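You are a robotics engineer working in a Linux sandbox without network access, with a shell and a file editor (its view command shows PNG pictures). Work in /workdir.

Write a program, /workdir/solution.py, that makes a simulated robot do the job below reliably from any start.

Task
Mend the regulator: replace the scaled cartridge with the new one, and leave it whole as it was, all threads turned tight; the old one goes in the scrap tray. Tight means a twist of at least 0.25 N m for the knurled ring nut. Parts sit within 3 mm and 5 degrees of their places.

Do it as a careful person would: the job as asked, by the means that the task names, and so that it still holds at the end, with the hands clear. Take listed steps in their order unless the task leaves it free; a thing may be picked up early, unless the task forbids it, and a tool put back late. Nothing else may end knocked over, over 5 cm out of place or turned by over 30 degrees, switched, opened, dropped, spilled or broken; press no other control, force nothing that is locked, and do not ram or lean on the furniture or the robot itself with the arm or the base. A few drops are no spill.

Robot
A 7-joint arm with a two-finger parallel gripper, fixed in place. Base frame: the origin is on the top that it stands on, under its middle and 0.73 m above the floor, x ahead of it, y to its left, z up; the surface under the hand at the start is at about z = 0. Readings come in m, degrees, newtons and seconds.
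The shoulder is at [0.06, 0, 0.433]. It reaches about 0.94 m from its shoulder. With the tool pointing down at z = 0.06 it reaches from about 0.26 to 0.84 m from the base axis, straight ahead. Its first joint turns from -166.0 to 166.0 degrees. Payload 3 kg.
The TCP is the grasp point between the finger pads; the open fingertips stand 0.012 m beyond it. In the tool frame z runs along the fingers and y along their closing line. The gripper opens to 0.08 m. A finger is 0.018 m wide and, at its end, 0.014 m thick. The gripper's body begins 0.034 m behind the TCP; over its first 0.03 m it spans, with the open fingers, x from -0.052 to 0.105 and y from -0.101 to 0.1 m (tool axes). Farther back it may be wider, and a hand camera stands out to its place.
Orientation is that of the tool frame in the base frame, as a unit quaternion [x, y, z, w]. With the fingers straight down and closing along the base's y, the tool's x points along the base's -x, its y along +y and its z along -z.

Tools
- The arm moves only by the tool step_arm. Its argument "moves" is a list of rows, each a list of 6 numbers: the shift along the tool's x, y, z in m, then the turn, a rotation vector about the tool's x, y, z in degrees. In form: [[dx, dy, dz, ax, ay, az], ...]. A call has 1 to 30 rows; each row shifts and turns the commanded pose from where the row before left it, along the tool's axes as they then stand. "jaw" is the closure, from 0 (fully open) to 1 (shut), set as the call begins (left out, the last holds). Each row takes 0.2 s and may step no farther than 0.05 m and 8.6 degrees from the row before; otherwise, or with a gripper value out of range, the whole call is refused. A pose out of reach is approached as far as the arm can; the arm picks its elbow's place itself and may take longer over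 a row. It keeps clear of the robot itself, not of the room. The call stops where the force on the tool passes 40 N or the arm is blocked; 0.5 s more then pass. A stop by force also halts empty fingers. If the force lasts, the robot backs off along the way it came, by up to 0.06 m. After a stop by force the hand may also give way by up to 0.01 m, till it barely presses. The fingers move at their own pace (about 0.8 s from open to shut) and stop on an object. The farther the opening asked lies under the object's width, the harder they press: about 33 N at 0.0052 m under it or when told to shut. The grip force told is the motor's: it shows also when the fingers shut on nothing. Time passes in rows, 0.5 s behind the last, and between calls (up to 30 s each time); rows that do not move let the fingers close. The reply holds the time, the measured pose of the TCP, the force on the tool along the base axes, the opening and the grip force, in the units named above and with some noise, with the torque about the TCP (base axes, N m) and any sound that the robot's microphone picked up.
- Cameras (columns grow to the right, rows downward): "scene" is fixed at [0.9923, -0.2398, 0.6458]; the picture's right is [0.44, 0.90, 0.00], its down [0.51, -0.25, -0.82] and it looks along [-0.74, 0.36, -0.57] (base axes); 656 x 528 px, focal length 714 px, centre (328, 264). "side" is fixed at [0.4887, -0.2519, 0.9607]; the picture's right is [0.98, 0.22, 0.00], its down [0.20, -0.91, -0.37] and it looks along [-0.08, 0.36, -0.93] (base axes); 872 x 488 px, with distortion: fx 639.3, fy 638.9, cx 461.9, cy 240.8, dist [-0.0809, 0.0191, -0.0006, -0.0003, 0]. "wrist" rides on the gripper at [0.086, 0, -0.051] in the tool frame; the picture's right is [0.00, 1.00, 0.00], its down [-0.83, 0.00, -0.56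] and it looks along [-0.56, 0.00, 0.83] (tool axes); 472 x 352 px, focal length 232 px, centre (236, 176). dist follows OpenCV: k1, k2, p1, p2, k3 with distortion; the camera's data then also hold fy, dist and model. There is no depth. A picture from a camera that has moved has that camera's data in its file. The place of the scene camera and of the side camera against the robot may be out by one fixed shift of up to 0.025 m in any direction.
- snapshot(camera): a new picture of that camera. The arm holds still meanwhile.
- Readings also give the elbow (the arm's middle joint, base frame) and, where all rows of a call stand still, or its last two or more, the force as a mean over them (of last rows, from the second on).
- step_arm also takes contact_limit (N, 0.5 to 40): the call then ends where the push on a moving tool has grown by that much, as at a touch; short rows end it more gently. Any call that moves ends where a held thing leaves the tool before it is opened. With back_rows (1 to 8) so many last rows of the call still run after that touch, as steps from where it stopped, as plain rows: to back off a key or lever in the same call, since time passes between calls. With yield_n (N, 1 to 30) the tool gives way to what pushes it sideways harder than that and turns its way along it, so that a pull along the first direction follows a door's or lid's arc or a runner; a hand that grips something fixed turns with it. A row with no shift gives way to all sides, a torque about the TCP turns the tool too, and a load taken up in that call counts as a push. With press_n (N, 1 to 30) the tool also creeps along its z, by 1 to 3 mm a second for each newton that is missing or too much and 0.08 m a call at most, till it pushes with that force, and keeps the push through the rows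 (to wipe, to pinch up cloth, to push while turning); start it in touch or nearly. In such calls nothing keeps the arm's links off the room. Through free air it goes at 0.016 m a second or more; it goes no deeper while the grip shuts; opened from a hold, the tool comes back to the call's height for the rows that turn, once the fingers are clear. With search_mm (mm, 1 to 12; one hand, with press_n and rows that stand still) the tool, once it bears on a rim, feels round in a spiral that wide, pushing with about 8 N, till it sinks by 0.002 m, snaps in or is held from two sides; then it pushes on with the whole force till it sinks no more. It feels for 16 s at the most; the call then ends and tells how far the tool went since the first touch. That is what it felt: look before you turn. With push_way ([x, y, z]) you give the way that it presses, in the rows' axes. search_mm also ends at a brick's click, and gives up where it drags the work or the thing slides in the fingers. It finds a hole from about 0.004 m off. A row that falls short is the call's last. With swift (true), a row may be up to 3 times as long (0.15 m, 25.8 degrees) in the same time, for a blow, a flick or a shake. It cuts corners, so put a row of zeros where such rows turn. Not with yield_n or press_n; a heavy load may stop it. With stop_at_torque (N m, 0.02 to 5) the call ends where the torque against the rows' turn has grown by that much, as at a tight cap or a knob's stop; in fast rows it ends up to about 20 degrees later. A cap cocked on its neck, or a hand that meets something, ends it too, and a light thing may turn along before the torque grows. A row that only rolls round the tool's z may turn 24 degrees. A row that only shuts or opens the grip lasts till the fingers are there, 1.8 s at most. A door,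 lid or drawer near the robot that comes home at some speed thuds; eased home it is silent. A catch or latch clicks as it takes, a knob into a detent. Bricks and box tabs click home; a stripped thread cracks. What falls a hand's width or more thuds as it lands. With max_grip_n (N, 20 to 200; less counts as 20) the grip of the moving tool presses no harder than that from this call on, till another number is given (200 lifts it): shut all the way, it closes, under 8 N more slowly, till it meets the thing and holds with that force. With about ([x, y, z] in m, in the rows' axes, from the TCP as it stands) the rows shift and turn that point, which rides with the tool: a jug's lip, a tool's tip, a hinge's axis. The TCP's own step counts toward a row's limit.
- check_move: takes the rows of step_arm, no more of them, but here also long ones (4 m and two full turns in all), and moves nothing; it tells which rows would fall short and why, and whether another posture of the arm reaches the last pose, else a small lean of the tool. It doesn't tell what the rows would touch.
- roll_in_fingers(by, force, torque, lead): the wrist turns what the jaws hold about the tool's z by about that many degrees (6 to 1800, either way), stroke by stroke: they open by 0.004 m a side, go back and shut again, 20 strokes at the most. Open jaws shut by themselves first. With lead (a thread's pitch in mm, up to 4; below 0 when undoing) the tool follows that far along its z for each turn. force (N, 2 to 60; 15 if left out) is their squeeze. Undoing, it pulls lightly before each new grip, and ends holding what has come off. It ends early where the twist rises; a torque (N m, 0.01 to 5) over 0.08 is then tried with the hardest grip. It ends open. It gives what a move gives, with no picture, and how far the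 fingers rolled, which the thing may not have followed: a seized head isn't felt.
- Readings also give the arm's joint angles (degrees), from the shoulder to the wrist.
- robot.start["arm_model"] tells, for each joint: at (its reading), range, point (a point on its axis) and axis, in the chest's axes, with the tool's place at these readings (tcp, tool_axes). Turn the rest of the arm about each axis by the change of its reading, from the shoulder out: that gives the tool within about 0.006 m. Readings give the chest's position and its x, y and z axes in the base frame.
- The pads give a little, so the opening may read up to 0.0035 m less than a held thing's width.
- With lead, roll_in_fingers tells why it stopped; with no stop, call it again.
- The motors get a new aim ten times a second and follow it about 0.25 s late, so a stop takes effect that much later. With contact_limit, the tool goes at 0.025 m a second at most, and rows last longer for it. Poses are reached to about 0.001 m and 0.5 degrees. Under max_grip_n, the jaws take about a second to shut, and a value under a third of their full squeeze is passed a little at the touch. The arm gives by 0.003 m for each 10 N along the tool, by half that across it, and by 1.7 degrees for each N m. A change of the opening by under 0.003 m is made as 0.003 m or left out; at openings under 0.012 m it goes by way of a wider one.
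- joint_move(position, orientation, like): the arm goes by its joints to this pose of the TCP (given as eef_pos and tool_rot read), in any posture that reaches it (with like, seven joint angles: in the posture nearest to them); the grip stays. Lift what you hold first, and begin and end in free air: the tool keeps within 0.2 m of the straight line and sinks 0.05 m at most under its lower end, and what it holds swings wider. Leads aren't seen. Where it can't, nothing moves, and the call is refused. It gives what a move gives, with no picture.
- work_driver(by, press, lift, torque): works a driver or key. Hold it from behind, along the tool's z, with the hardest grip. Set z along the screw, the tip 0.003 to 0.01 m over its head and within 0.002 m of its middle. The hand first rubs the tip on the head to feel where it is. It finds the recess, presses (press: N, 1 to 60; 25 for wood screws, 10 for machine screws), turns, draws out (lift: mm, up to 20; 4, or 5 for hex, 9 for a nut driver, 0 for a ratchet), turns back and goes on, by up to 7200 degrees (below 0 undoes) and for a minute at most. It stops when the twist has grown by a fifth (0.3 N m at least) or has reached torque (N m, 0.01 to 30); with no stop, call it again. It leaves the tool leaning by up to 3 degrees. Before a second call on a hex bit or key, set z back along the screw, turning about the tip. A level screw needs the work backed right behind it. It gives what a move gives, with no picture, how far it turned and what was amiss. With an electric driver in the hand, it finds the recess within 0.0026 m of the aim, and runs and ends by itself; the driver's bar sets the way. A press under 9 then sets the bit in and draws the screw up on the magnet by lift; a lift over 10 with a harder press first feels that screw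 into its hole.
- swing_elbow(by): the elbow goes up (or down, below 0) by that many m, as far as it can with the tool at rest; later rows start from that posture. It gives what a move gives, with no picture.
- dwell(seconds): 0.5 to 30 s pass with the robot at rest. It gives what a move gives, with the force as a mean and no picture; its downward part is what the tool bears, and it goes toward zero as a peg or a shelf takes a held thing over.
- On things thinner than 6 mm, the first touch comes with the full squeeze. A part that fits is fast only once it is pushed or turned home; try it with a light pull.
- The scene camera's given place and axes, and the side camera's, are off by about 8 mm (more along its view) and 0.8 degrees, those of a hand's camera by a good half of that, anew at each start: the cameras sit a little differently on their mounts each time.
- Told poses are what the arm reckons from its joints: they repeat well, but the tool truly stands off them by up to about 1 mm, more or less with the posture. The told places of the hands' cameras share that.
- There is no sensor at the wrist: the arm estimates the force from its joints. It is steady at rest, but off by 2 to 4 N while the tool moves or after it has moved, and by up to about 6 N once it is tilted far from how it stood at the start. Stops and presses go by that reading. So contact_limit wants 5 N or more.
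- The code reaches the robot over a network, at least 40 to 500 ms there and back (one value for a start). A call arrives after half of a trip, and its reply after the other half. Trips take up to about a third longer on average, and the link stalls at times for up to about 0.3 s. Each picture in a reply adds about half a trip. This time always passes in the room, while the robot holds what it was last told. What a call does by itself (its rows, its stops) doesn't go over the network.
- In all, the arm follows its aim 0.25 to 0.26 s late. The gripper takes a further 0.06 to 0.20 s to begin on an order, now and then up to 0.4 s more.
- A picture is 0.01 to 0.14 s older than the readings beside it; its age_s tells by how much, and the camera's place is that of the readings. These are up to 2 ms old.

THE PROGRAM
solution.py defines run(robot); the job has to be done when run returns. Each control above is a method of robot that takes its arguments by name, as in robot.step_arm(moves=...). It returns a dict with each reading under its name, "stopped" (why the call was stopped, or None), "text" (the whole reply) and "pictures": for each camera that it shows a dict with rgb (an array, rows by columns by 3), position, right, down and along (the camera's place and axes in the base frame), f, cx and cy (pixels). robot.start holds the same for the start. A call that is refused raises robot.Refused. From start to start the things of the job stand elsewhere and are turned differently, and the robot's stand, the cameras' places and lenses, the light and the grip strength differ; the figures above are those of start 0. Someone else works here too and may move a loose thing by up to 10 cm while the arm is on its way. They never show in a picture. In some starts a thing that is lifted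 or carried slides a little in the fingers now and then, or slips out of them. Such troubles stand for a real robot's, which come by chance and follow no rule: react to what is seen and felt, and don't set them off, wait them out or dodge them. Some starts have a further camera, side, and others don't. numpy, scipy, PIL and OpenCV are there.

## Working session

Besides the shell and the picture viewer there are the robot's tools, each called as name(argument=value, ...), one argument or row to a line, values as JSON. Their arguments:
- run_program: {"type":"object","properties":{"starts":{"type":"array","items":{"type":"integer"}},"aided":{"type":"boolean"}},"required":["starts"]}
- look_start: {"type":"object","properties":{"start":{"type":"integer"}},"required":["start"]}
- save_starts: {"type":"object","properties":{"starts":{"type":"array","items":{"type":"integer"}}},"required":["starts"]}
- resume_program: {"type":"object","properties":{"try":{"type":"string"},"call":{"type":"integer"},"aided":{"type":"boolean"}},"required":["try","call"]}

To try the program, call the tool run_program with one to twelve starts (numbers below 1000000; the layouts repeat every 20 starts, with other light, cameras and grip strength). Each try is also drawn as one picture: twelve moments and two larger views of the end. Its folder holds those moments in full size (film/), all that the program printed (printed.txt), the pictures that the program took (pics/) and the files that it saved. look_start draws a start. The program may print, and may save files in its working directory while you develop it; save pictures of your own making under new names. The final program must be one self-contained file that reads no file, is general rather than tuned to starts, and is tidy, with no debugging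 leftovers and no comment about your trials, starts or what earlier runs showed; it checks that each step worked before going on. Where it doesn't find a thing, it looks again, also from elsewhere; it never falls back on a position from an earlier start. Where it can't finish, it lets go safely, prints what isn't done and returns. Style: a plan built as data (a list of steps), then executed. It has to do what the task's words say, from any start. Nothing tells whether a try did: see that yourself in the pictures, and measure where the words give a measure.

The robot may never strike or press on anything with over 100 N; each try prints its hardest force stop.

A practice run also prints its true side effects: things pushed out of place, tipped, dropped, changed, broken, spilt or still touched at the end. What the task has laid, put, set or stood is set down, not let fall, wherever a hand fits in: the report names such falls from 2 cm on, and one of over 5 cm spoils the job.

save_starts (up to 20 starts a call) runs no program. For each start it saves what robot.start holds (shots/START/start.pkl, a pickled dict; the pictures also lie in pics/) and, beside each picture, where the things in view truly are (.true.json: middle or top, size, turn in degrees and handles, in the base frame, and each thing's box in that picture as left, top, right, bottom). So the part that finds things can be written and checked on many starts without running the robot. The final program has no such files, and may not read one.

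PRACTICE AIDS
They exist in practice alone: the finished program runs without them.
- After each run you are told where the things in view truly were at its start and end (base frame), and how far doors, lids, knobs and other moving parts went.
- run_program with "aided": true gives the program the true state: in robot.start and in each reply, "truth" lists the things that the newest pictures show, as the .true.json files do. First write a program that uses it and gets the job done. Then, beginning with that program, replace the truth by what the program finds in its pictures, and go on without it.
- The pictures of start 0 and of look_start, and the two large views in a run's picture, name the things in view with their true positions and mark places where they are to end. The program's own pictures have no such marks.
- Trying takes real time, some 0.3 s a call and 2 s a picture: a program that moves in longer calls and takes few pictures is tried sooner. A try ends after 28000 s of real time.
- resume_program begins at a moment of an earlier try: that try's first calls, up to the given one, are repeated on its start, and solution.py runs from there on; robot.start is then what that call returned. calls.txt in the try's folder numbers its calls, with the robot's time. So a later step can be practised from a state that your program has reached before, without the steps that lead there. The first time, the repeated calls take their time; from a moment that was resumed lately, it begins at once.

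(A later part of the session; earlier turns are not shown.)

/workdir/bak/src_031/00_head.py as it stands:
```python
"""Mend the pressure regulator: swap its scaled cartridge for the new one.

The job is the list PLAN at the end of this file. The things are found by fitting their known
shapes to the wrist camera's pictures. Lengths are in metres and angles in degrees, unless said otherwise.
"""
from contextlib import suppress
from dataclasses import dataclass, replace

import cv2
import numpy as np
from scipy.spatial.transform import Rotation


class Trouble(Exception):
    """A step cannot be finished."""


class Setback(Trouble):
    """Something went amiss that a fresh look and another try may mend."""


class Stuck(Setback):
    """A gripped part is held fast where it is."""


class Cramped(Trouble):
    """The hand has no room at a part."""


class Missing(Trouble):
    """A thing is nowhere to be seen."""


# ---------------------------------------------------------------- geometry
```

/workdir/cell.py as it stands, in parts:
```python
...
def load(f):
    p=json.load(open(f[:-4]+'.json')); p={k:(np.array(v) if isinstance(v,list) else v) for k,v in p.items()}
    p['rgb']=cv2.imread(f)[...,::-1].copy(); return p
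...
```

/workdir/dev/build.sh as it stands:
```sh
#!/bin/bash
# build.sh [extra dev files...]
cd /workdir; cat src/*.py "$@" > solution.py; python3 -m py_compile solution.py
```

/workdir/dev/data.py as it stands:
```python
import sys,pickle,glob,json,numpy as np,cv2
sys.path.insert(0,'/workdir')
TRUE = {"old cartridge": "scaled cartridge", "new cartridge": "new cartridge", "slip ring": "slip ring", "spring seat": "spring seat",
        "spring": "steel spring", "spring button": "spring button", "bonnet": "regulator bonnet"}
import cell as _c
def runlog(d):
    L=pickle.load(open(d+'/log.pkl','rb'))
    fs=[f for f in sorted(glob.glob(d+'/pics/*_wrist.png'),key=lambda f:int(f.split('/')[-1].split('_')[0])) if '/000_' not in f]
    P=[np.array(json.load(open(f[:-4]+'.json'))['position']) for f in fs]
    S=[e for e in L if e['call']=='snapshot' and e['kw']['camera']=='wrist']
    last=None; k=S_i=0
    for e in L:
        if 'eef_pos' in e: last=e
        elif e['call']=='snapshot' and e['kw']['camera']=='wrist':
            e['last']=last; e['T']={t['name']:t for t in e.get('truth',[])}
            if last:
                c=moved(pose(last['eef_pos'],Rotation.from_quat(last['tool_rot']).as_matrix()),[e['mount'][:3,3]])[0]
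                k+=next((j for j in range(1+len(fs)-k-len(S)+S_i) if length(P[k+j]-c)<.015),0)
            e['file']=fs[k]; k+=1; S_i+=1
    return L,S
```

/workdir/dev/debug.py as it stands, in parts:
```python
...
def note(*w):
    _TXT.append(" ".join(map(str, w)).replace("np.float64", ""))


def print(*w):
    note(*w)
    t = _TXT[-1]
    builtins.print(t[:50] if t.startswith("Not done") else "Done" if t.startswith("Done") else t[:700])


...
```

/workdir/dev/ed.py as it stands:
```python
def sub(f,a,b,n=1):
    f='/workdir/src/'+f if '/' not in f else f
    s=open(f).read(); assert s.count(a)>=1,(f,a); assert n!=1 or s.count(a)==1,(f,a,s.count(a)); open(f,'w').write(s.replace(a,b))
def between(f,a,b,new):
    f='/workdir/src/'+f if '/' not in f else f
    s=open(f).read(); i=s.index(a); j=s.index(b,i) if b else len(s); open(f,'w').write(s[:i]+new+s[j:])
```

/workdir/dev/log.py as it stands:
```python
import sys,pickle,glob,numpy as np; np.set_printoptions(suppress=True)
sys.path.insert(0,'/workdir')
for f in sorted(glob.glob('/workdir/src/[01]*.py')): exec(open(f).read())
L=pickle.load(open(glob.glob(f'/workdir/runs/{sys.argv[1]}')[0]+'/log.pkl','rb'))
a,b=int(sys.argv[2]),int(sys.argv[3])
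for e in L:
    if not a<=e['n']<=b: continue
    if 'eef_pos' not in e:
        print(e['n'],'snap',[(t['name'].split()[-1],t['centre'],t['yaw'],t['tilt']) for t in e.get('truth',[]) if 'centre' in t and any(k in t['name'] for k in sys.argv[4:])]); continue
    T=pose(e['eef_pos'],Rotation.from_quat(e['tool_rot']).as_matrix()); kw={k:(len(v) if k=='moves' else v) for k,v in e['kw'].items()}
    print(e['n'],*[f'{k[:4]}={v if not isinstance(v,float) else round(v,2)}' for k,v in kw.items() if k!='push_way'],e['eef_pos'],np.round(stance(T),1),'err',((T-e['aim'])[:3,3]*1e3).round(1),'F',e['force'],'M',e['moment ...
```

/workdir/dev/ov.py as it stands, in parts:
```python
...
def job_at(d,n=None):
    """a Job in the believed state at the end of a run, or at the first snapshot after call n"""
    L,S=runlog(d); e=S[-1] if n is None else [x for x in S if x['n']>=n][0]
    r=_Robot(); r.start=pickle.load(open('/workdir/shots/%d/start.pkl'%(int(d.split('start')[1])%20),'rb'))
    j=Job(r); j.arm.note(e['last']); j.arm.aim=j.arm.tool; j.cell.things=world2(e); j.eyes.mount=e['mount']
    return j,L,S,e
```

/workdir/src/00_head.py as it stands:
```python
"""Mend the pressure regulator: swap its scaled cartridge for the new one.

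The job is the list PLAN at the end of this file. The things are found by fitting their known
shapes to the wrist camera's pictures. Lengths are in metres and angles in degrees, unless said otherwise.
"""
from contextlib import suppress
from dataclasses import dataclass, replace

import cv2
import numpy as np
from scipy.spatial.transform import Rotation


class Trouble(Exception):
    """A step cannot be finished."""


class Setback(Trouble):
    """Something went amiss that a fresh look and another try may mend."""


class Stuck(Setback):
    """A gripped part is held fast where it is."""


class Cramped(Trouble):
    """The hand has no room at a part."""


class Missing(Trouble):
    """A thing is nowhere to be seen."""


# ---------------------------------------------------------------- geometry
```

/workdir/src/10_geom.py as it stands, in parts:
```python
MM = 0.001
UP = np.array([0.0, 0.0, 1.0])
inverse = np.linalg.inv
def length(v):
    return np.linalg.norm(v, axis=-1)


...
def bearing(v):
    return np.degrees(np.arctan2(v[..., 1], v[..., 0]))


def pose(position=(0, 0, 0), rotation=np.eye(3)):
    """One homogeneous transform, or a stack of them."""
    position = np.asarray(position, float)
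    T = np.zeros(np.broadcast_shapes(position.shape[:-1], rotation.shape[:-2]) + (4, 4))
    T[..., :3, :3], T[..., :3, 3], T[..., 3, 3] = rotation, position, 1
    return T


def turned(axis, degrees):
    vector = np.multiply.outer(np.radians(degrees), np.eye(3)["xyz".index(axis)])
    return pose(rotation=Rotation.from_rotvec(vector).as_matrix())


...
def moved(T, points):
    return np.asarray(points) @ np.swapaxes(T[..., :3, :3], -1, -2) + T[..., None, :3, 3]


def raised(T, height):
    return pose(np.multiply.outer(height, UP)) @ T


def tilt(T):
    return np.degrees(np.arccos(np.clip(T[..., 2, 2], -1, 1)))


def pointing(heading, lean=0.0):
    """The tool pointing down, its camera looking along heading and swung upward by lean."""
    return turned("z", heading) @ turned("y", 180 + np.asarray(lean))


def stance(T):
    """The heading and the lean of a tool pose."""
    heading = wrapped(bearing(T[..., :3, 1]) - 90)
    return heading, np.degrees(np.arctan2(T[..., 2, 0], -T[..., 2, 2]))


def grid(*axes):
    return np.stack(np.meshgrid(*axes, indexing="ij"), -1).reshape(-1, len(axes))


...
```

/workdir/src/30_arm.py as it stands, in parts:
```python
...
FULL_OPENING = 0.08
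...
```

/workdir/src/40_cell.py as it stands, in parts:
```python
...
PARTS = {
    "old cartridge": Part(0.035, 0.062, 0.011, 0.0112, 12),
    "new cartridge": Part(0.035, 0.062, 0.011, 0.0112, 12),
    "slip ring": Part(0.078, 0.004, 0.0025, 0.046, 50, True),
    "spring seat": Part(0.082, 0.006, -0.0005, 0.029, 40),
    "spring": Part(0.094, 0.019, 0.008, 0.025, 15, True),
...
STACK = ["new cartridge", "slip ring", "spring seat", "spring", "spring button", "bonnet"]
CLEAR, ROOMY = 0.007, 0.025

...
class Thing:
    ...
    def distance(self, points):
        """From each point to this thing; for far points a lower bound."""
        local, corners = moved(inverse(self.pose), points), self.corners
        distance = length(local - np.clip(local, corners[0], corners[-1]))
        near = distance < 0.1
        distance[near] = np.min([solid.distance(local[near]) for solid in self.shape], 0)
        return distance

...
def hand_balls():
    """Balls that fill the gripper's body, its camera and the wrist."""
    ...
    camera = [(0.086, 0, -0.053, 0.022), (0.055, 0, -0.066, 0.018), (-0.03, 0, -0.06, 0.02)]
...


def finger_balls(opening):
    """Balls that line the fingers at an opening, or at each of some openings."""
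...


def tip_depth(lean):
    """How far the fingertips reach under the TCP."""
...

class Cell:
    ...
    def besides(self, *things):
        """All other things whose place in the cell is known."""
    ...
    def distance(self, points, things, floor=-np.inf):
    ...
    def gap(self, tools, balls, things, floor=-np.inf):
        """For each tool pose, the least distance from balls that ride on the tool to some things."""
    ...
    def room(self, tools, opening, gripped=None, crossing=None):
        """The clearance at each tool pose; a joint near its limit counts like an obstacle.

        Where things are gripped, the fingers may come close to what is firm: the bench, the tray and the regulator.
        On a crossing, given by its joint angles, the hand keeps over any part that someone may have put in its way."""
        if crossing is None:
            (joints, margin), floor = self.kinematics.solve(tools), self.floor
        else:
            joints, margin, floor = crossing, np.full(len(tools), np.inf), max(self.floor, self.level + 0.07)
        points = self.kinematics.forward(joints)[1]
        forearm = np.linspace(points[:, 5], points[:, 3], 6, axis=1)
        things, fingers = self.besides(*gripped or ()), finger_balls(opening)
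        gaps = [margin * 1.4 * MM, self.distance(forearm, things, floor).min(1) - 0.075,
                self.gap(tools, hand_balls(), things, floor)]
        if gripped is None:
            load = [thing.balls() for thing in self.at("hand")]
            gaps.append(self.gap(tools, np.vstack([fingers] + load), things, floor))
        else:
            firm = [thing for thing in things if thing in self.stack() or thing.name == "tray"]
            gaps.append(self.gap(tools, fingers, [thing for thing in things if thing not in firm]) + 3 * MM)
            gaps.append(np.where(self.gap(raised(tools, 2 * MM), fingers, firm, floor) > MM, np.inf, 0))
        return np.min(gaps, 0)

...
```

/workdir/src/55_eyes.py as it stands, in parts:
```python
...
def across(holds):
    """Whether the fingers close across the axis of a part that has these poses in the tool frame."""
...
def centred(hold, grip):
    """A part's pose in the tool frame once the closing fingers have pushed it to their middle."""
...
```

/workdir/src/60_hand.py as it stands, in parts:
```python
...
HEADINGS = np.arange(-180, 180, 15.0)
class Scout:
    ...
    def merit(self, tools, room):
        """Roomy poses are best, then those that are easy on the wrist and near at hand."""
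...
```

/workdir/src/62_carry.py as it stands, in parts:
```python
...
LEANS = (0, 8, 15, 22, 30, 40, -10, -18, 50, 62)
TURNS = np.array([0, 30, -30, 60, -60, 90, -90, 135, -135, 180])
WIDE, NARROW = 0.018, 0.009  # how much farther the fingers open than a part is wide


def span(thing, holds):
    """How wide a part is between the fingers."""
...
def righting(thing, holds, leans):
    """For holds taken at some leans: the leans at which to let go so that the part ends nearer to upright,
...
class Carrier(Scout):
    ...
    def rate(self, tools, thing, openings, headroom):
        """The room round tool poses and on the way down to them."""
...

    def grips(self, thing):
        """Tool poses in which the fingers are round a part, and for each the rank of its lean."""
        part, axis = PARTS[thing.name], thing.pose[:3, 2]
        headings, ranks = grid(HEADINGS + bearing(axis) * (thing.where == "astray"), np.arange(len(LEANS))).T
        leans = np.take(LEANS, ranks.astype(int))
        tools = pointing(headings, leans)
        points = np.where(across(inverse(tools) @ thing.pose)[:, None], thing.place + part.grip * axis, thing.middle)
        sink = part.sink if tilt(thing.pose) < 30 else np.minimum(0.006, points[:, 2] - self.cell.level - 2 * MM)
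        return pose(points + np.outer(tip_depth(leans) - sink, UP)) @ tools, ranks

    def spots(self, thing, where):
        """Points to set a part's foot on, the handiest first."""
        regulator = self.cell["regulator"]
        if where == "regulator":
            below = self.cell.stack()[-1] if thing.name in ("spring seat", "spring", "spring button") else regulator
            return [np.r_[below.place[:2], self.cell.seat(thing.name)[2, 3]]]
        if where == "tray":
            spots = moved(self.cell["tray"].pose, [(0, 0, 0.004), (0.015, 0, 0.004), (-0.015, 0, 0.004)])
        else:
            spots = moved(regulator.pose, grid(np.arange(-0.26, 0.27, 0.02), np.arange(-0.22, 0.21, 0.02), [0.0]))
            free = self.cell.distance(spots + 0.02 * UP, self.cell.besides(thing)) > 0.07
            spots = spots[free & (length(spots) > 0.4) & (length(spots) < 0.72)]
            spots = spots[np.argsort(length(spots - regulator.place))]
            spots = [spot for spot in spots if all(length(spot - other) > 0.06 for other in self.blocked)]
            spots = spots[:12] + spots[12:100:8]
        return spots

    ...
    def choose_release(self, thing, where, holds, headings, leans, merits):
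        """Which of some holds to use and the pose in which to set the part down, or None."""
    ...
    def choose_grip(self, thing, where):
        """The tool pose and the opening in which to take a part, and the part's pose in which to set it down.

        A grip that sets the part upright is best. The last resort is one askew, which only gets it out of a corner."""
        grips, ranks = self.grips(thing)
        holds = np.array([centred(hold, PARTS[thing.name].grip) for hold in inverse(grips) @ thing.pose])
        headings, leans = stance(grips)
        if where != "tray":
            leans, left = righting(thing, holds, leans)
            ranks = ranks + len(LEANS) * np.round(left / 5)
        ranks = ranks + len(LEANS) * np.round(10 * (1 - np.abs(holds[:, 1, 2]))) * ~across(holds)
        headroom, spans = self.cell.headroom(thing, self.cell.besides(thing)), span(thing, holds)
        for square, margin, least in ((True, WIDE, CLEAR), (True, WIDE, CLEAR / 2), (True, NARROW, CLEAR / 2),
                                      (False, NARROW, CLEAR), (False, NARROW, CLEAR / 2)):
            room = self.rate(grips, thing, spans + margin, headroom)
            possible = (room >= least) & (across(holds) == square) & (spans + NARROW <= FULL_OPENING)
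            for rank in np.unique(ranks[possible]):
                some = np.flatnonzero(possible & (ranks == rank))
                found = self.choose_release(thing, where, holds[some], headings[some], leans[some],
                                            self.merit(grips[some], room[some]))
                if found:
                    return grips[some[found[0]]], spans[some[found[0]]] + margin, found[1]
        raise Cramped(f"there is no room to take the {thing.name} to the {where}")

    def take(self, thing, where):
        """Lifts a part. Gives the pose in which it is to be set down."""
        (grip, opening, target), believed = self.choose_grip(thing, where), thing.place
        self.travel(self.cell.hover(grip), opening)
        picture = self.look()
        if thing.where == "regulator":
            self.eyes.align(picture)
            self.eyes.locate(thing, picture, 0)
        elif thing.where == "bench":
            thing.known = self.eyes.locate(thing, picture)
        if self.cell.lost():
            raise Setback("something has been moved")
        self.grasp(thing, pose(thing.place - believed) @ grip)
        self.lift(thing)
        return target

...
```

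```bash
cd /workdir && cp -r src bak/src_032 && cat > /tmp/e.py <<'EOF'
exec(open('/workdir/dev/ed.py').read())
between('62_carry.py','        headings, leans = stance(grips)\n','    def take(','''        (headings, leans), square = stance(grips), across(holds)
        leans, left = (leans, 180 * ~square) if where == "tray" else righting(thing, holds, leans)
        ranks = ranks + len(LEANS) * (np.round(left / 5) + np.round(10 * (1 - np.abs(holds[:, 1, 2]))) * ~square)
        headroom, spans = self.cell.headroom(thing, self.cell.besides(thing)), span(thing, holds)
        rooms = {margin: self.rate(grips, thing, spans + margin, headroom) for margin in (WIDE, NARROW)}
        for kind, (margin, least) in product((left < 180, square & (left == 180), ~square), SQUEEZES):
            possible = kind & (rooms[margin] >= least) & (spans + NARROW <= FULL_OPENING)
            for rank in np.unique(ranks[possible]):
                some = np.flatnonzero(possible & (ranks == rank))
                found = self.choose_release(thing, where, holds[some], headings[some], leans[some],
                                            self.merit(grips[some], rooms[margin][some]))
                if found:
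                    return grips[some[found[0]]], spans[some[found[0]]] + margin, found[1]
        raise Cramped(f"there is no room to take the {thing.name} to the {where}")

''')
sub('62_carry.py','''WIDE, NARROW = 0.018, 0.009  # how much farther the fingers open than a part is wide
''','''WIDE, NARROW = 0.018, 0.009  # how much farther the fingers open than a part is wide
SQUEEZES = ((WIDE, CLEAR), (WIDE, CLEAR / 2), (NARROW, CLEAR / 2), (NARROW, GRAZING))  # with the room that will do
''')
sub('00_head.py','from dataclasses import dataclass, replace\n','from dataclasses import dataclass, replace\nfrom itertools import product\n')
sub('40_cell.py','CLEAR, ROOMY = 0.007, 0.025','GRAZING, CLEAR, ROOMY = 0.002, 0.007, 0.025')
sub('40_cell.py','''            gaps.append(np.where(self.gap(raised(tools, 2 * MM), fingers, firm, floor) > MM, np.inf, 0))
''','''            gap = self.gap(raised(tools, 2 * MM), fingers, firm, floor)
            gaps.append(np.select([gap > MM, gap > -MM], [np.inf, GRAZING]))
''')
sub('62_carry.py','''            free = self.cell.distance(spots + 0.02 * UP, self.cell.besides(thing)) > 0.07
            spots = spots[free & (length(spots) > 0.4) & (length(spots) < 0.72)]
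            spots = spots[np.argsort(length(spots - regulator.place))]
''','''            free = self.cell.distance(spots + 0.02 * UP, self.cell.besides(thing))
            usable = (free > 0.07) & (length(spots) > 0.4) & (length(spots) < 0.72)
            cost = length(spots - regulator.place) - 5 * np.minimum(free, 0.12) * (thing.where == "astray")
            spots = spots[usable][np.argsort(cost[usable])]
''')
EOF
python3 /tmp/e.py && cat > /tmp/t.py <<'EOF'
exec(open('/workdir/dev/ov.py').read())
import time
for d,name in (('/workdir/runs/031_start13','spring seat'),):
    j,L,S,e=job_at(d)
    t=j.cell[name]; print(t.where,t.known,t.place,tilt(t.pose))
    t0=time.time()
    try:
        g,o,T=j.choose_grip(t,'bench'); print(stance(g),o,T[:3,3],tilt(T),time.time()-t0)
    except Cramped as c: print(c)
EOF
OMP_NUM_THREADS=1 python3 /tmp/t.py; grep -n "spring" runs/031_start11/log.txt | grep -E "grip|found" | head -30
```

```text
astray True [0.53106402 0.02206798 0.02364156] 180.0
there is no room to take the spring seat to the bench
21:    93 grip spring button [-60.  -0.] 0.044  -> bench [0.48  0.224 0.001] tilt 0 cpu 0.6
28:    125 found bench spring button [0.97 2.51 1.  ] [467, 272, 1] tilt 0 off (0.6, 0)
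30:    125 grip spring [120.  -0.] 0.043  -> bench [0.56  0.245 0.001] tilt 0 cpu 0.6
38:    157 found astray spring [0.56 1.76 1.  ] [430, 184, 11] tilt 81 BAD (1.9, 9)
39:    157 grip spring [157.  -0.] 0.043  -> bench [0.578 0.237 0.012] tilt 81 cpu 0.7
45:    194 found astray spring [0.61 1.7  1.  ] [541, 252, 12] tilt 90 off (0.7, 0)
46:    194 grip spring [157.   8.] 0.043  -> bench [0.542 0.252 0.013] tilt 90 cpu 0.3
52:    231 found astray spring [0.62 1.79 1.  ] [584, 247, 12] tilt 89 off (1.6, 1)
53:    231 grip spring [156.   8.] 0.043  -> bench [0.578 0.237 0.012] tilt 89 cpu 0.3
59:    268 found astray spring [0.54 1.59 1.  ] [532, 229, 12] tilt 88 off (0.7, 2)
60:    268 grip spring [156.  50.] 0.043  -> bench [0.543 0.252 0.013] tilt 88 cpu 0.4
66:    306 found astray spring [0.6  1.73 1.  ] [541, 250, 12] tilt 88 off (0.6, 2)
67:    306 grip spring [157.   8.] 0.043  -> bench [0.542 0.252 0.013] tilt 88 cpu 0.3
73:    343 found astray spring [0.63 1.77 1.  ] [542, 251, 13] tilt 90 off (0.9, 0)
74:    343 grip spring [157.   8.] 0.043  -> bench [0.542 0.252 0.013] tilt 90 cpu 0.3
80:    380 found astray spring [0.6  1.73 1.  ] [576, 236, 12] tilt 89 off (0.7, 1)
81:    380 grip spring [156.   8.] 0.043  -> bench [0.578 0.237 0.013] tilt 89 cpu 0.3
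87:    417 found astray spring [0.61 1.73 1.  ] [547, 261, 10] tilt 85 off (1.2, 5)
88:    417 grip spring [158.   8.] 0.043  -> bench [0.542 0.252 0.012] tilt 85 cpu 0.3
93:    448 found astray spring [0.55 1.62 1.  ] [562, 257, 11] tilt 86 off (1.4, 4)
94:    448 grip spring [160. -18.] 0.043  -> bench [ 0.601 -0.017  0.007] tilt 6 cpu 0.4
100:    485 found bench spring [0.73 2.16 1.  ] [603, -20, 1] tilt 0 off (1.1, 0)
102:    485 grip spring seat [120.  -0.] 0.047  -> bench [0.56  0.245 0.001] tilt 0 cpu 0.5
109:    517 found astray spring seat [0.8  2.25 0.99] [471, 243, 17] tilt 180 off (0.4, 0)
110:    517 grip spring seat [-105.  -18.] 0.047  -> bench [ 0.398 -0.023  0.026] tilt 100 cpu 0.5
116:    554 found astray spring seat [0.82 2.11 1.  ] [398, -25, 15] tilt 90 off (0.6, 0)
117:    554 grip spring seat [-104.   40.] 0.047  -> bench [0.567 0.249 0.015] tilt 90 cpu 0.3
123:    591 found astray spring seat [0.82 2.02 1.  ] [566, 249, 15] tilt 89 off (0.6, 1)
124:    591 grip spring seat [ 31. -18.] 0.047  -> bench [ 0.4   -0.016  0.02 ] tilt 9 cpu 0.4
131:    626 found bench spring seat [0.88 2.15 1.  ] [602, 264, 1] tilt 0 off (0.3, 0)
```

```bash
cd /workdir && cat > /tmp/t.py <<'EOF'
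exec(open('/workdir/dev/ov.py').read())
import time
j,L,S,e=job_at('/workdir/runs/031_start13')
t=j.cell['spring seat']; c=j.cell
print(moved(inverse(c['regulator'].pose),[t.middle]))
grips,ranks=j.grips(t)
holds=np.array([centred(h,PARTS[t.name].grip) for h in inverse(grips)@t.pose]); sp=span(t,holds)
firm=[c['regulator']]
for dx in (0,.005,-.005):
  for dz in (0,.003):
    G=raised(grips,dz)@pose((dx,0,0))
    fg=c.gap(raised(G,2*MM),finger_balls(sp+NARROW),firm,c.floor)
    hg=c.gap(G,hand_balls(),c.besides(t),c.floor)
    room=j.rate(G,t,sp+NARROW,.06)
    ok=np.flatnonzero(hg>.002); ok=ok[np.argsort(-fg[ok])][:5]
    print(dx,dz,[(np.round(stance(G[i])).tolist(),round(fg[i]*1e3,1),round(hg[i]*1e3),round(room[i]*1e3)) for i in ok])
print(bearing(c['regulator'].pose[:3,0]))
EOF
OMP_NUM_THREADS=1 python3 /tmp/t.py | sed 's/np.float64//g'; ls runs/031_start13 runs/031_start13/film
```

```text
[[ 0.03139363 -0.03320476  0.01541509]]
0 0 [([-90.0, 22.0], (-0.5), 5, 0), ([-90.0, 30.0], (-1.3), 7, 0), ([-105.0, 40.0], (-2.0), 13, 0), ([-105.0, 30.0], (-2.0), 6, 0), ([-105.0, 50.0], (-2.0), 9, 0)]
0 0.003 [([-90.0, 15.0], (0.4), 4, 0), ([-90.0, 22.0], (-0.5), 8, 0), ([-90.0, 30.0], (-1.3), 8, 0), ([-105.0, 30.0], (-2.0), 6, 0), ([-105.0, 50.0], (-2.0), 12, 0)]
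0.005 0 [([-105.0, 40.0], (-2.0), 9, 0), ([-105.0, 50.0], (-2.0), 13, 0), ([-90.0, 22.0], (-2.0), 5, 0), ([-90.0, 30.0], (-2.0), 10, 0), ([-90.0, 40.0], (-2.0), 8, 0)]
0.005 0.003 [([-105.0, 40.0], (-2.0), 9, 0), ([-105.0, 50.0], (-2.0), 16, 0), ([-90.0, 22.0], (-2.0), 5, 0), ([-90.0, 30.0], (-2.0), 11, 0), ([-90.0, 40.0], (-2.0), 9, 0)]
-0.005 0 [([-90.0, 22.0], (4.1), 3, 3), ([-90.0, 30.0], (3.0), 5, 5), ([-90.0, 40.0], (1.8), 5, 2), ([-90.0, 50.0], (0.8), 9, 2), ([-105.0, 50.0], (-2.0), 4, 0)]
-0.005 0.003 [([-90.0, 15.0], (5.2), 3, 3), ([-90.0, 22.0], (4.1), 5, 5), ([-90.0, 30.0], (3.0), 6, 2), ([-90.0, 40.0], (1.8), 6, 2), ([-90.0, 50.0], (0.8), 10, 0)]
-0.04031962199639409
runs/031_start13:
calls.txt
film
film.png
log.pkl
log.txt
pics
printed.txt
solution.py

runs/031_start13/film:
00_0s.png
01_25s.png
02_69s.png
03_91s.png
04_114s.png
05_151s.png
06_192s.png
07_288s.png
08_356s.png
09_444s.png
10_569s.png
11_687s.png
```

```bash
cd /workdir && cat > /tmp/e.py <<'EOF'
exec(open('/workdir/dev/ed.py').read())
between('62_carry.py','    def grips(self, thing):','    def spots(','''    def grips(self, thing):
        """Tool poses in which the fingers are round a part, and a rank for each. A stray part may be taken off-centre."""
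        part, axis, stray = PARTS[thing.name], thing.pose[:3, 2], thing.where == "astray"
        headings, ranks, offsets = grid(HEADINGS + bearing(axis) * stray, range(len(LEANS)), OFFSETS if stray else [0]).T
        leans = np.take(LEANS, ranks.astype(int))
        tools = pointing(headings, leans)
        points = np.where(across(inverse(tools) @ thing.pose)[:, None], thing.place + part.grip * axis, thing.middle)
        points += offsets[:, None] * turned("z", headings)[:, :3, 0]
        sink = part.sink if tilt(thing.pose) < 30 else np.minimum(0.006, points[:, 2] - self.cell.level - 2 * MM)
        return pose(points + np.outer(tip_depth(leans) - sink, UP)) @ tools, ranks + len(LEANS) * (offsets != 0)

''')
sub('62_carry.py','''TURNS = np.array''','''OFFSETS = (0, 0.005, -0.005)
TURNS = np.array''')
EOF
python3 /tmp/e.py && cat > /tmp/t.py <<'EOF'
exec(open('/workdir/dev/ov.py').read())
import time
for d,name,n in (('/workdir/runs/031_start13','spring seat',None),('/workdir/runs/031_start11','spring',160),('/workdir/runs/031_start11','spring',270)):
    j,L,S,e=job_at(d,n)
    t=j.cell[name]; print(t.where,t.known,t.place,tilt(t.pose))
    t0=time.time()
    try:
        g,o,T=j.choose_grip(t,'bench'); print(stance(g),o,T[:3,3],tilt(T),time.time()-t0)
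    except Cramped as c: print(c)
EOF
OMP_NUM_THREADS=1 python3 /tmp/t.py | sed 's/np.float64//g'; dev/build.sh dev/debug.py
```

```text
astray True [0.53106402 0.02206798 0.02364156] 180.0
((-89.99999999999999), (22.0)) 0.047 [ 0.63958114 -0.10480366  0.01632647] 179.99999852122068 2.022981643676758
astray True [0.43009171 0.18415814 0.01077976] 81.17928162685907
((156.7781439262431), (49.99999999999998)) 0.043 [ 0.66390884 -0.05711578  0.00183479] 13.179281626859048 2.0377254486083984
astray True [0.53225582 0.22930901 0.01182542] 87.58625226931878
((156.16022018818398), (-18.000000000000007)) 0.034 [ 0.65884827 -0.05770976  0.00167675] 7.586252269318782 1.8383359909057617
```

run_program(
  starts=[16,17,18,19,120,121,122,123],
  aided=true,
)

```text
start 16: the program ran to its end; ended at 610 s after 335 calls; force stops 0; side effects: none; picture: runs/032_start16/film.png
truly, at the start (base frame, m): new cartridge middle [0.314, 0.28, 0.039], turned 85.0 degrees; regulator bonnet middle [0.205, 0.25, 0.124], turned -90.0 degrees; knurled ring nut middle [0.205, 0.25, 0.08], turned -90.0 degrees; scrap top [0.226, 0.515, 0.004], turned -108.0 degrees; scrap tray middle [0.226, 0.515, 0.015], turned -108.0 degrees
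truly, at the end (base frame, m): new cartridge middle [0.205, 0.25, 0.073], turned -5.0 degrees; regulator bonnet middle [0.205, 0.251, 0.124], turned -90.0 degrees; knurled ring nut middle [0.205, 0.25, 0.08], turned 11.0 degrees; scaled cartridge middle [0.226, 0.517, 0.043], turned -89.0 degrees; scrap top [0.226, 0.515, 0.004], turned -108.0 degrees; scrap tray middle [0.226, 0.515, 0.015], turned -108.0 degrees
      122 locate False spring seat [ 0.71 -0.62  0.75] [205, 250, 82] tilt 0 off (0.5, 0)
Done
   twists 0.11@-1 0.44@-22 0.83@-43 searches 0

start 17: the program ran to its end; ended at 715 s after 345 calls; force stops 0; side effects: none; picture: runs/032_start17/film.png
truly, at the start (base frame, m): new cartridge middle [0.324, 0.063, 0.039], turned 117.0 degrees; regulator bonnet middle [0.205, 0.25, 0.124], turned -90.0 degrees; knurled ring nut middle [0.205, 0.25, 0.08], turned -90.0 degrees; scrap top [0.215, 0.478, 0.004], turned -109.0 degrees; regulator leaflet middle [0.506, 0.463, 0.133], turned -90.0 degrees
truly, at the end (base frame, m): new cartridge middle [0.205, 0.25, 0.074], turned 116.0 degrees; regulator bonnet middle [0.205, 0.251, 0.124], turned -90.0 degrees; knurled ring nut middle [0.205, 0.25, 0.08], turned 12.0 degrees; scaled cartridge middle [0.216, 0.48, 0.043], turned -90.0 degrees; scrap top [0.215, 0.478, 0.004], turned -109.0 degrees; regulator leaflet middle [0.506, 0.463, 0.133], turned -90.0 degrees
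      122 locate False spring seat [ 0.66 -2.02  0.76] [206, 251, 82] tilt 0 off (1.6, 0)
Done
   twists 0.08@339 0.07@-1 0.15@-22 0.57@-43 0.85@-64 searches 0

start 18: the program ran to its end; ended at 712 s after 352 calls; force stops 1, the hardest at 40 N; side effects: none; picture: runs/032_start18/film.png
truly, at the start (base frame, m): new cartridge middle [0.178, 0.663, 0.039], turned -140.0 degrees; regulator bonnet middle [0.208, 0.499, 0.124], turned 45.0 degrees; knurled ring nut middle [0.208, 0.499, 0.08], turned 45.0 degrees; scrap top [-0.008, 0.493, 0.004], turned 28.0 degrees
truly, at the end (base frame, m): new cartridge middle [0.209, 0.498, 0.074], turned -93.0 degrees; regulator bonnet middle [0.209, 0.499, 0.124], turned 45.0 degrees; knurled ring nut middle [0.208, 0.499, 0.08], turned 147.0 degrees; scaled cartridge middle [-0.01, 0.493, 0.043], turned 45.0 degrees; scrap top [-0.008, 0.493, 0.004], turned 28.0 degrees
Done
   twists 0.02@-1 1.10@-22 0.79@-43 searches 1

start 19: the program ran to its end; ended at 688 s after 376 calls; force stops 0; side effects: none; picture: runs/032_start19/film.png
truly, at the start (base frame, m): new cartridge middle [0.294, 0.419, 0.039], turned 100.0 degrees; regulator bonnet middle [0.155, 0.4, 0.124], turned -90.0 degrees; knurled ring nut middle [0.155, 0.4, 0.08], turned -90.0 degrees; scrap top [0.271, 0.654, 0.004], turned -115.0 degrees; burner jacket middle [-0.225, 0.707, 0.047], turned 0.0 degrees; flame spreader middle [-0.3, 0.622, 0.014], turned 0.0 degrees
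truly, at the end (base frame, m): new cartridge middle [0.156, 0.4, 0.073], turned 11.0 degrees; regulator bonnet middle [0.155, 0.4, 0.124], turned -90.0 degrees; knurled ring nut middle [0.155, 0.4, 0.08], turned 12.0 degrees; scaled cartridge middle [0.272, 0.655, 0.043], turned -91.0 degrees; scrap top [0.271, 0.654, 0.004], turned -115.0 degrees; burner jacket middle [-0.225, 0.707, 0.047], turned 0.0 degrees; flame spreader middle [-0.3, 0.622, 0.014], turned 0.0 degrees
   200 ('slip ring', 'regulator') the fingers did not get round the slip ring
    220 found bench slip ring [0.85 2.2  1.  ] [336, 443, 0] tilt 0 off (0.4, 0)
Done
   twists 0.03@-1 0.92@-22 0.75@-43 searches 0

start 120: the program ran to its end; ended at 852 s after 375 calls; force stops 0; side effects: none; picture: runs/032_start120/film.png
truly, at the start (base frame, m): new cartridge middle [0.608, 0.185, 0.039], turned -19.0 degrees; regulator bonnet middle [0.5, 0.055, 0.124], turned 0.0 degrees; knurled ring nut middle [0.5, 0.055, 0.08], turned 0.0 degrees; scrap top [0.237, 0.132, 0.004], turned 16.0 degrees
truly, at the end (base frame, m): new cartridge middle [0.5, 0.055, 0.074], turned -19.0 degrees; regulator bonnet middle [0.5, 0.055, 0.124], turned -1.0 degrees; knurled ring nut middle [0.5, 0.055, 0.08], turned 102.0 degrees; scaled cartridge middle [0.254, 0.137, 0.043], turned 1.0 degrees; scrap top [0.237, 0.132, 0.004], turned 16.0 degrees
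   165 ('old cartridge', 'tray') something has been moved
    188 found bench spring seat [0.89 1.77 1.  ] [401, -65, 0] tilt 0 off (0.8, 0)
Done
   twists 0.09@-1 0.45@-22 0.41@-43 searches 0

start 121: the program ran to its end; ended at 644 s after 351 calls; force stops 0; side effects: none; picture: runs/032_start121/film.png
truly, at the start (base frame, m): new cartridge middle [0.278, 0.519, 0.039], turned 166.0 degrees; regulator bonnet middle [0.244, 0.393, 0.124], turned 45.0 degrees; knurled ring nut middle [0.244, 0.393, 0.08], turned 45.0 degrees; scrap top [0.043, 0.361, 0.004], turned 78.0 degrees; regulator leaflet middle [-0.053, 0.57, 0.133], turned 42.0 degrees; scrap tray middle [0.043, 0.361, 0.015], turned 78.0 degrees
truly, at the end (base frame, m): new cartridge middle [0.244, 0.393, 0.074], turned -149.0 degrees; regulator bonnet middle [0.244, 0.393, 0.124], turned 44.0 degrees; knurled ring nut middle [0.244, 0.393, 0.08], turned 152.0 degrees; scaled cartridge middle [0.043, 0.362, 0.043], turned 45.0 degrees; scrap top [0.043, 0.361, 0.004], turned 78.0 degrees; regulator leaflet middle [-0.053, 0.57, 0.133], turned 42.0 degrees; scrap tray middle [0.043, 0.361, 0.015], turned 78.0 degrees
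Done
   twists 0.08@-1 0.65@-22 0.53@-43 searches 0

start 122: the program ran to its end; ended at 738 s after 370 calls; force stops 0; side effects: none; picture: runs/032_start122/film.png
truly, at the start (base frame, m): new cartridge middle [0.694, 0.114, 0.039], turned -136.0 degrees; regulator bonnet middle [0.5, 0.055, 0.124], turned 0.0 degrees; knurled ring nut middle [0.5, 0.055, 0.08], turned 0.0 degrees; scrap top [0.484, 0.27, 0.004], turned -98.0 degrees; regulator leaflet middle [0.144, 0.293, 0.133], turned -9.0 degrees; scrap tray middle [0.484, 0.27, 0.015], turned -98.0 degrees
truly, at the end (base frame, m): new cartridge middle [0.5, 0.055, 0.073], turned -136.0 degrees; regulator bonnet middle [0.501, 0.055, 0.124], turned 0.0 degrees; knurled ring nut middle [0.5, 0.055, 0.08], turned 92.0 degrees; scaled cartridge middle [0.486, 0.271, 0.043], turned -1.0 degrees; scrap top [0.484, 0.27, 0.004], turned -98.0 degrees; regulator leaflet middle [0.148, 0.307, 0.133], turned -6.0 degrees; scrap tray middle [0.484, 0.27, 0.015], turned -98.0 degrees
      156 slide 4.0 slip ring
   TEXT 175 the forearm leant on something, up to 55 N
   TEXT 176 the forearm leant on something, up to 44 N
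   TEXT 177 the forearm leant on something, up to 45 N
   TEXT 178 the forearm leant on something, up to 44 N
   TEXT 179 the forearm leant on something, up to 46 N
   180 ('old cartridge', 'tray') the old cartridge does not go down to its place
   TEXT 181 the forearm leant on something, up to 5 N
    202 found tray old cartridge [0.81 2.09 1.  ] [487, 271, 6] tilt 0 off (1.8, 0)
Done
   twists 0.15@-1 0.90@-22 0.88@-43 searches 0

start 123: the program ran to its end; ended at 705 s after 356 calls; force stops 0; side effects: none; picture: runs/032_start123/film.png
truly, at the start (base frame, m): new cartridge middle [0.536, 0.277, 0.039], turned 12.0 degrees; regulator bonnet middle [0.45, 0.105, 0.124], turned 0.0 degrees; knurled ring nut middle [0.45, 0.105, 0.08], turned 0.0 degrees; scrap top [0.363, 0.232, 0.004], turned -10.0 degrees; regulator leaflet middle [0.213, 0.44, 0.133], turned 0.0 degrees; scrap tray middle [0.363, 0.232, 0.015], turned -10.0 degrees
truly, at the end (base frame, m): new cartridge middle [0.451, 0.105, 0.074], turned 11.0 degrees; regulator bonnet middle [0.451, 0.104, 0.124], turned 0.0 degrees; knurled ring nut middle [0.45, 0.105, 0.08], turned 104.0 degrees; scaled cartridge middle [0.361, 0.232, 0.043], turned 0.0 degrees; scrap top [0.363, 0.232, 0.004], turned -10.0 degrees; regulator leaflet middle [0.213, 0.44, 0.133], turned 0.0 degrees; scrap tray middle [0.363, 0.232, 0.015], turned -10.0 degrees
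Done
   twists 0.19@-1 0.71@-22 0.36@-43 0.78@-64 0.58@-85 searches 0
```

```bash
cd /workdir; python3 dev/log.py 032_start122 168 184 | sed -E 's/posi=.*like=\[[^]]*\]/JM/; s/orie=\[[^]]*\]//'; python3 - <<'EOF'
import pickle
L=pickle.load(open('/workdir/runs/032_start122/log.pkl','rb'))
for e in L:
    if 170<=e['n']<=181 and 'elbow' in e: print(e['n'],e['joint angles'],e['elbow'])
EOF
```

```text
168 snap []
169 move=13 cont=12.0 [0.5015, 0.0555, 0.1604] [30.1  0.1] err [-0.2  0.1 -0. ] F [-0.1, -1.6, -2.4] M 0.15 0.0113 
170 snap []
171 JM  [0.4858, 0.2694, 0.1585] [30.1  0.1] err [-15.9 214.   -1.9] F [-0.2, -1.0, -1.9] M -0.03 0.0113 
172 move=1 [0.4846, 0.2703, 0.1384] [30.1  0.1] err [-0.1 -0.4 -0.2] F [0.2, -0.3, -1.0] M -0.04 0.0113 
173 snap []
174 move=1 [0.4862, 0.2712, 0.1381] [30.1  0.1] err [-0.2 -0.7 -0.5] F [0.2, -0.8, -2.0] M 0.02 0.0113 
175 move=16 cont=8 [0.4905, 0.2738, 0.1021] [30.  -0.6] err [ 4.1  1.9 39. ] F [0.7, -0.8, -1.6] M 0.07 0.0113 stopped in row 11: the arm was blocked (forearm on
176 move=8 cont=8 [0.4952, 0.2751, 0.101] [29.8 -1.4] err [ 8.8  3.2 37.9] F [0.0, -1.0, -3.1] M 0.07 0.0113 stopped in row 4: the arm was blocked (forearm on 
177 move=8 cont=8 [0.4986, 0.2771, 0.0993] [29.5 -1.8] err [12.2  5.2 36.2] F [0.2, -1.5, -3.7] M 0.06 0.0113 stopped in row 4: the arm was blocked (forearm on 
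178 move=8 cont=8 [0.5014, 0.2776, 0.0978] [29.3 -2.3] err [15.   5.7 34.7] F [-0.5, -0.5, -2.5] M 0.0 0.0113 stopped in row 4: the arm was blocked (forearm on 
179 move=8 cont=8 [0.5043, 0.2782, 0.096] [29.1 -2.8] err [17.9  6.3 32.9] F [1.1, -1.7, -2.8] M 0.03 0.0113 stopped in row 4: the arm was blocked (forearm on 
180 snap []
181 move=7 cont=16 [0.5038, 0.2781, 0.1251] [29.1 -2.7] err [-0.5 -0.1 -0.9] F [1.5, -0.7, -2.5] M -0.07 0.0113 
182 move=2 [0.504, 0.2783, 0.1854] [29.1 -2.6] err [-0.4  0.1 -0.6] F [0.8, -0.6, -3.3] M 0.03 0.0113 
183 JM  [0.4856, 0.2709, 0.1863] [29.1 -2.7] err [-18.8  -7.3   0.3] F [2.7, -0.9, -1.8] M 0.03 0.0113 
184 move=2 [0.4854, 0.2712, 0.1393] [29.1 -2.8] err [ 0.1 -0.1  0. ] F [0.7, -0.5, -2.0] M -0.11 0.0113 
171 [30.5, 22.8, 1.6, 135.7, -1.5, 21.6, 3.2] [0.23, 0.103, 0.692]
172 [30.8, 25.9, 1.4, 135.0, -1.8, 19.2, 3.6] [0.241, 0.1098, 0.681]
174 [30.8, 26.1, 1.4, 134.6, -1.8, 19.4, 3.6] [0.2422, 0.1111, 0.6811]
175 [30.9, 32.2, 1.2, 132.3, -2.1, 14.9, 3.9] [0.2638, 0.1239, 0.6558]
176 [30.9, 32.8, 1.1, 131.8, -2.1, 14.0, 4.0] [0.2659, 0.1249, 0.654]
177 [30.9, 33.4, 1.0, 131.2, -2.1, 13.7, 4.2] [0.2671, 0.1259, 0.652]
178 [30.9, 33.8, 1.0, 130.9, -2.0, 13.0, 4.3] [0.2689, 0.1269, 0.65]
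179 [30.8, 34.3, 0.9, 130.5, -2.0, 12.4, 4.4] [0.2709, 0.1268, 0.648]
181 [30.6, 29.6, 1.2, 132.2, -1.9, 15.4, 4.4] [0.2551, 0.118, 0.667]
```

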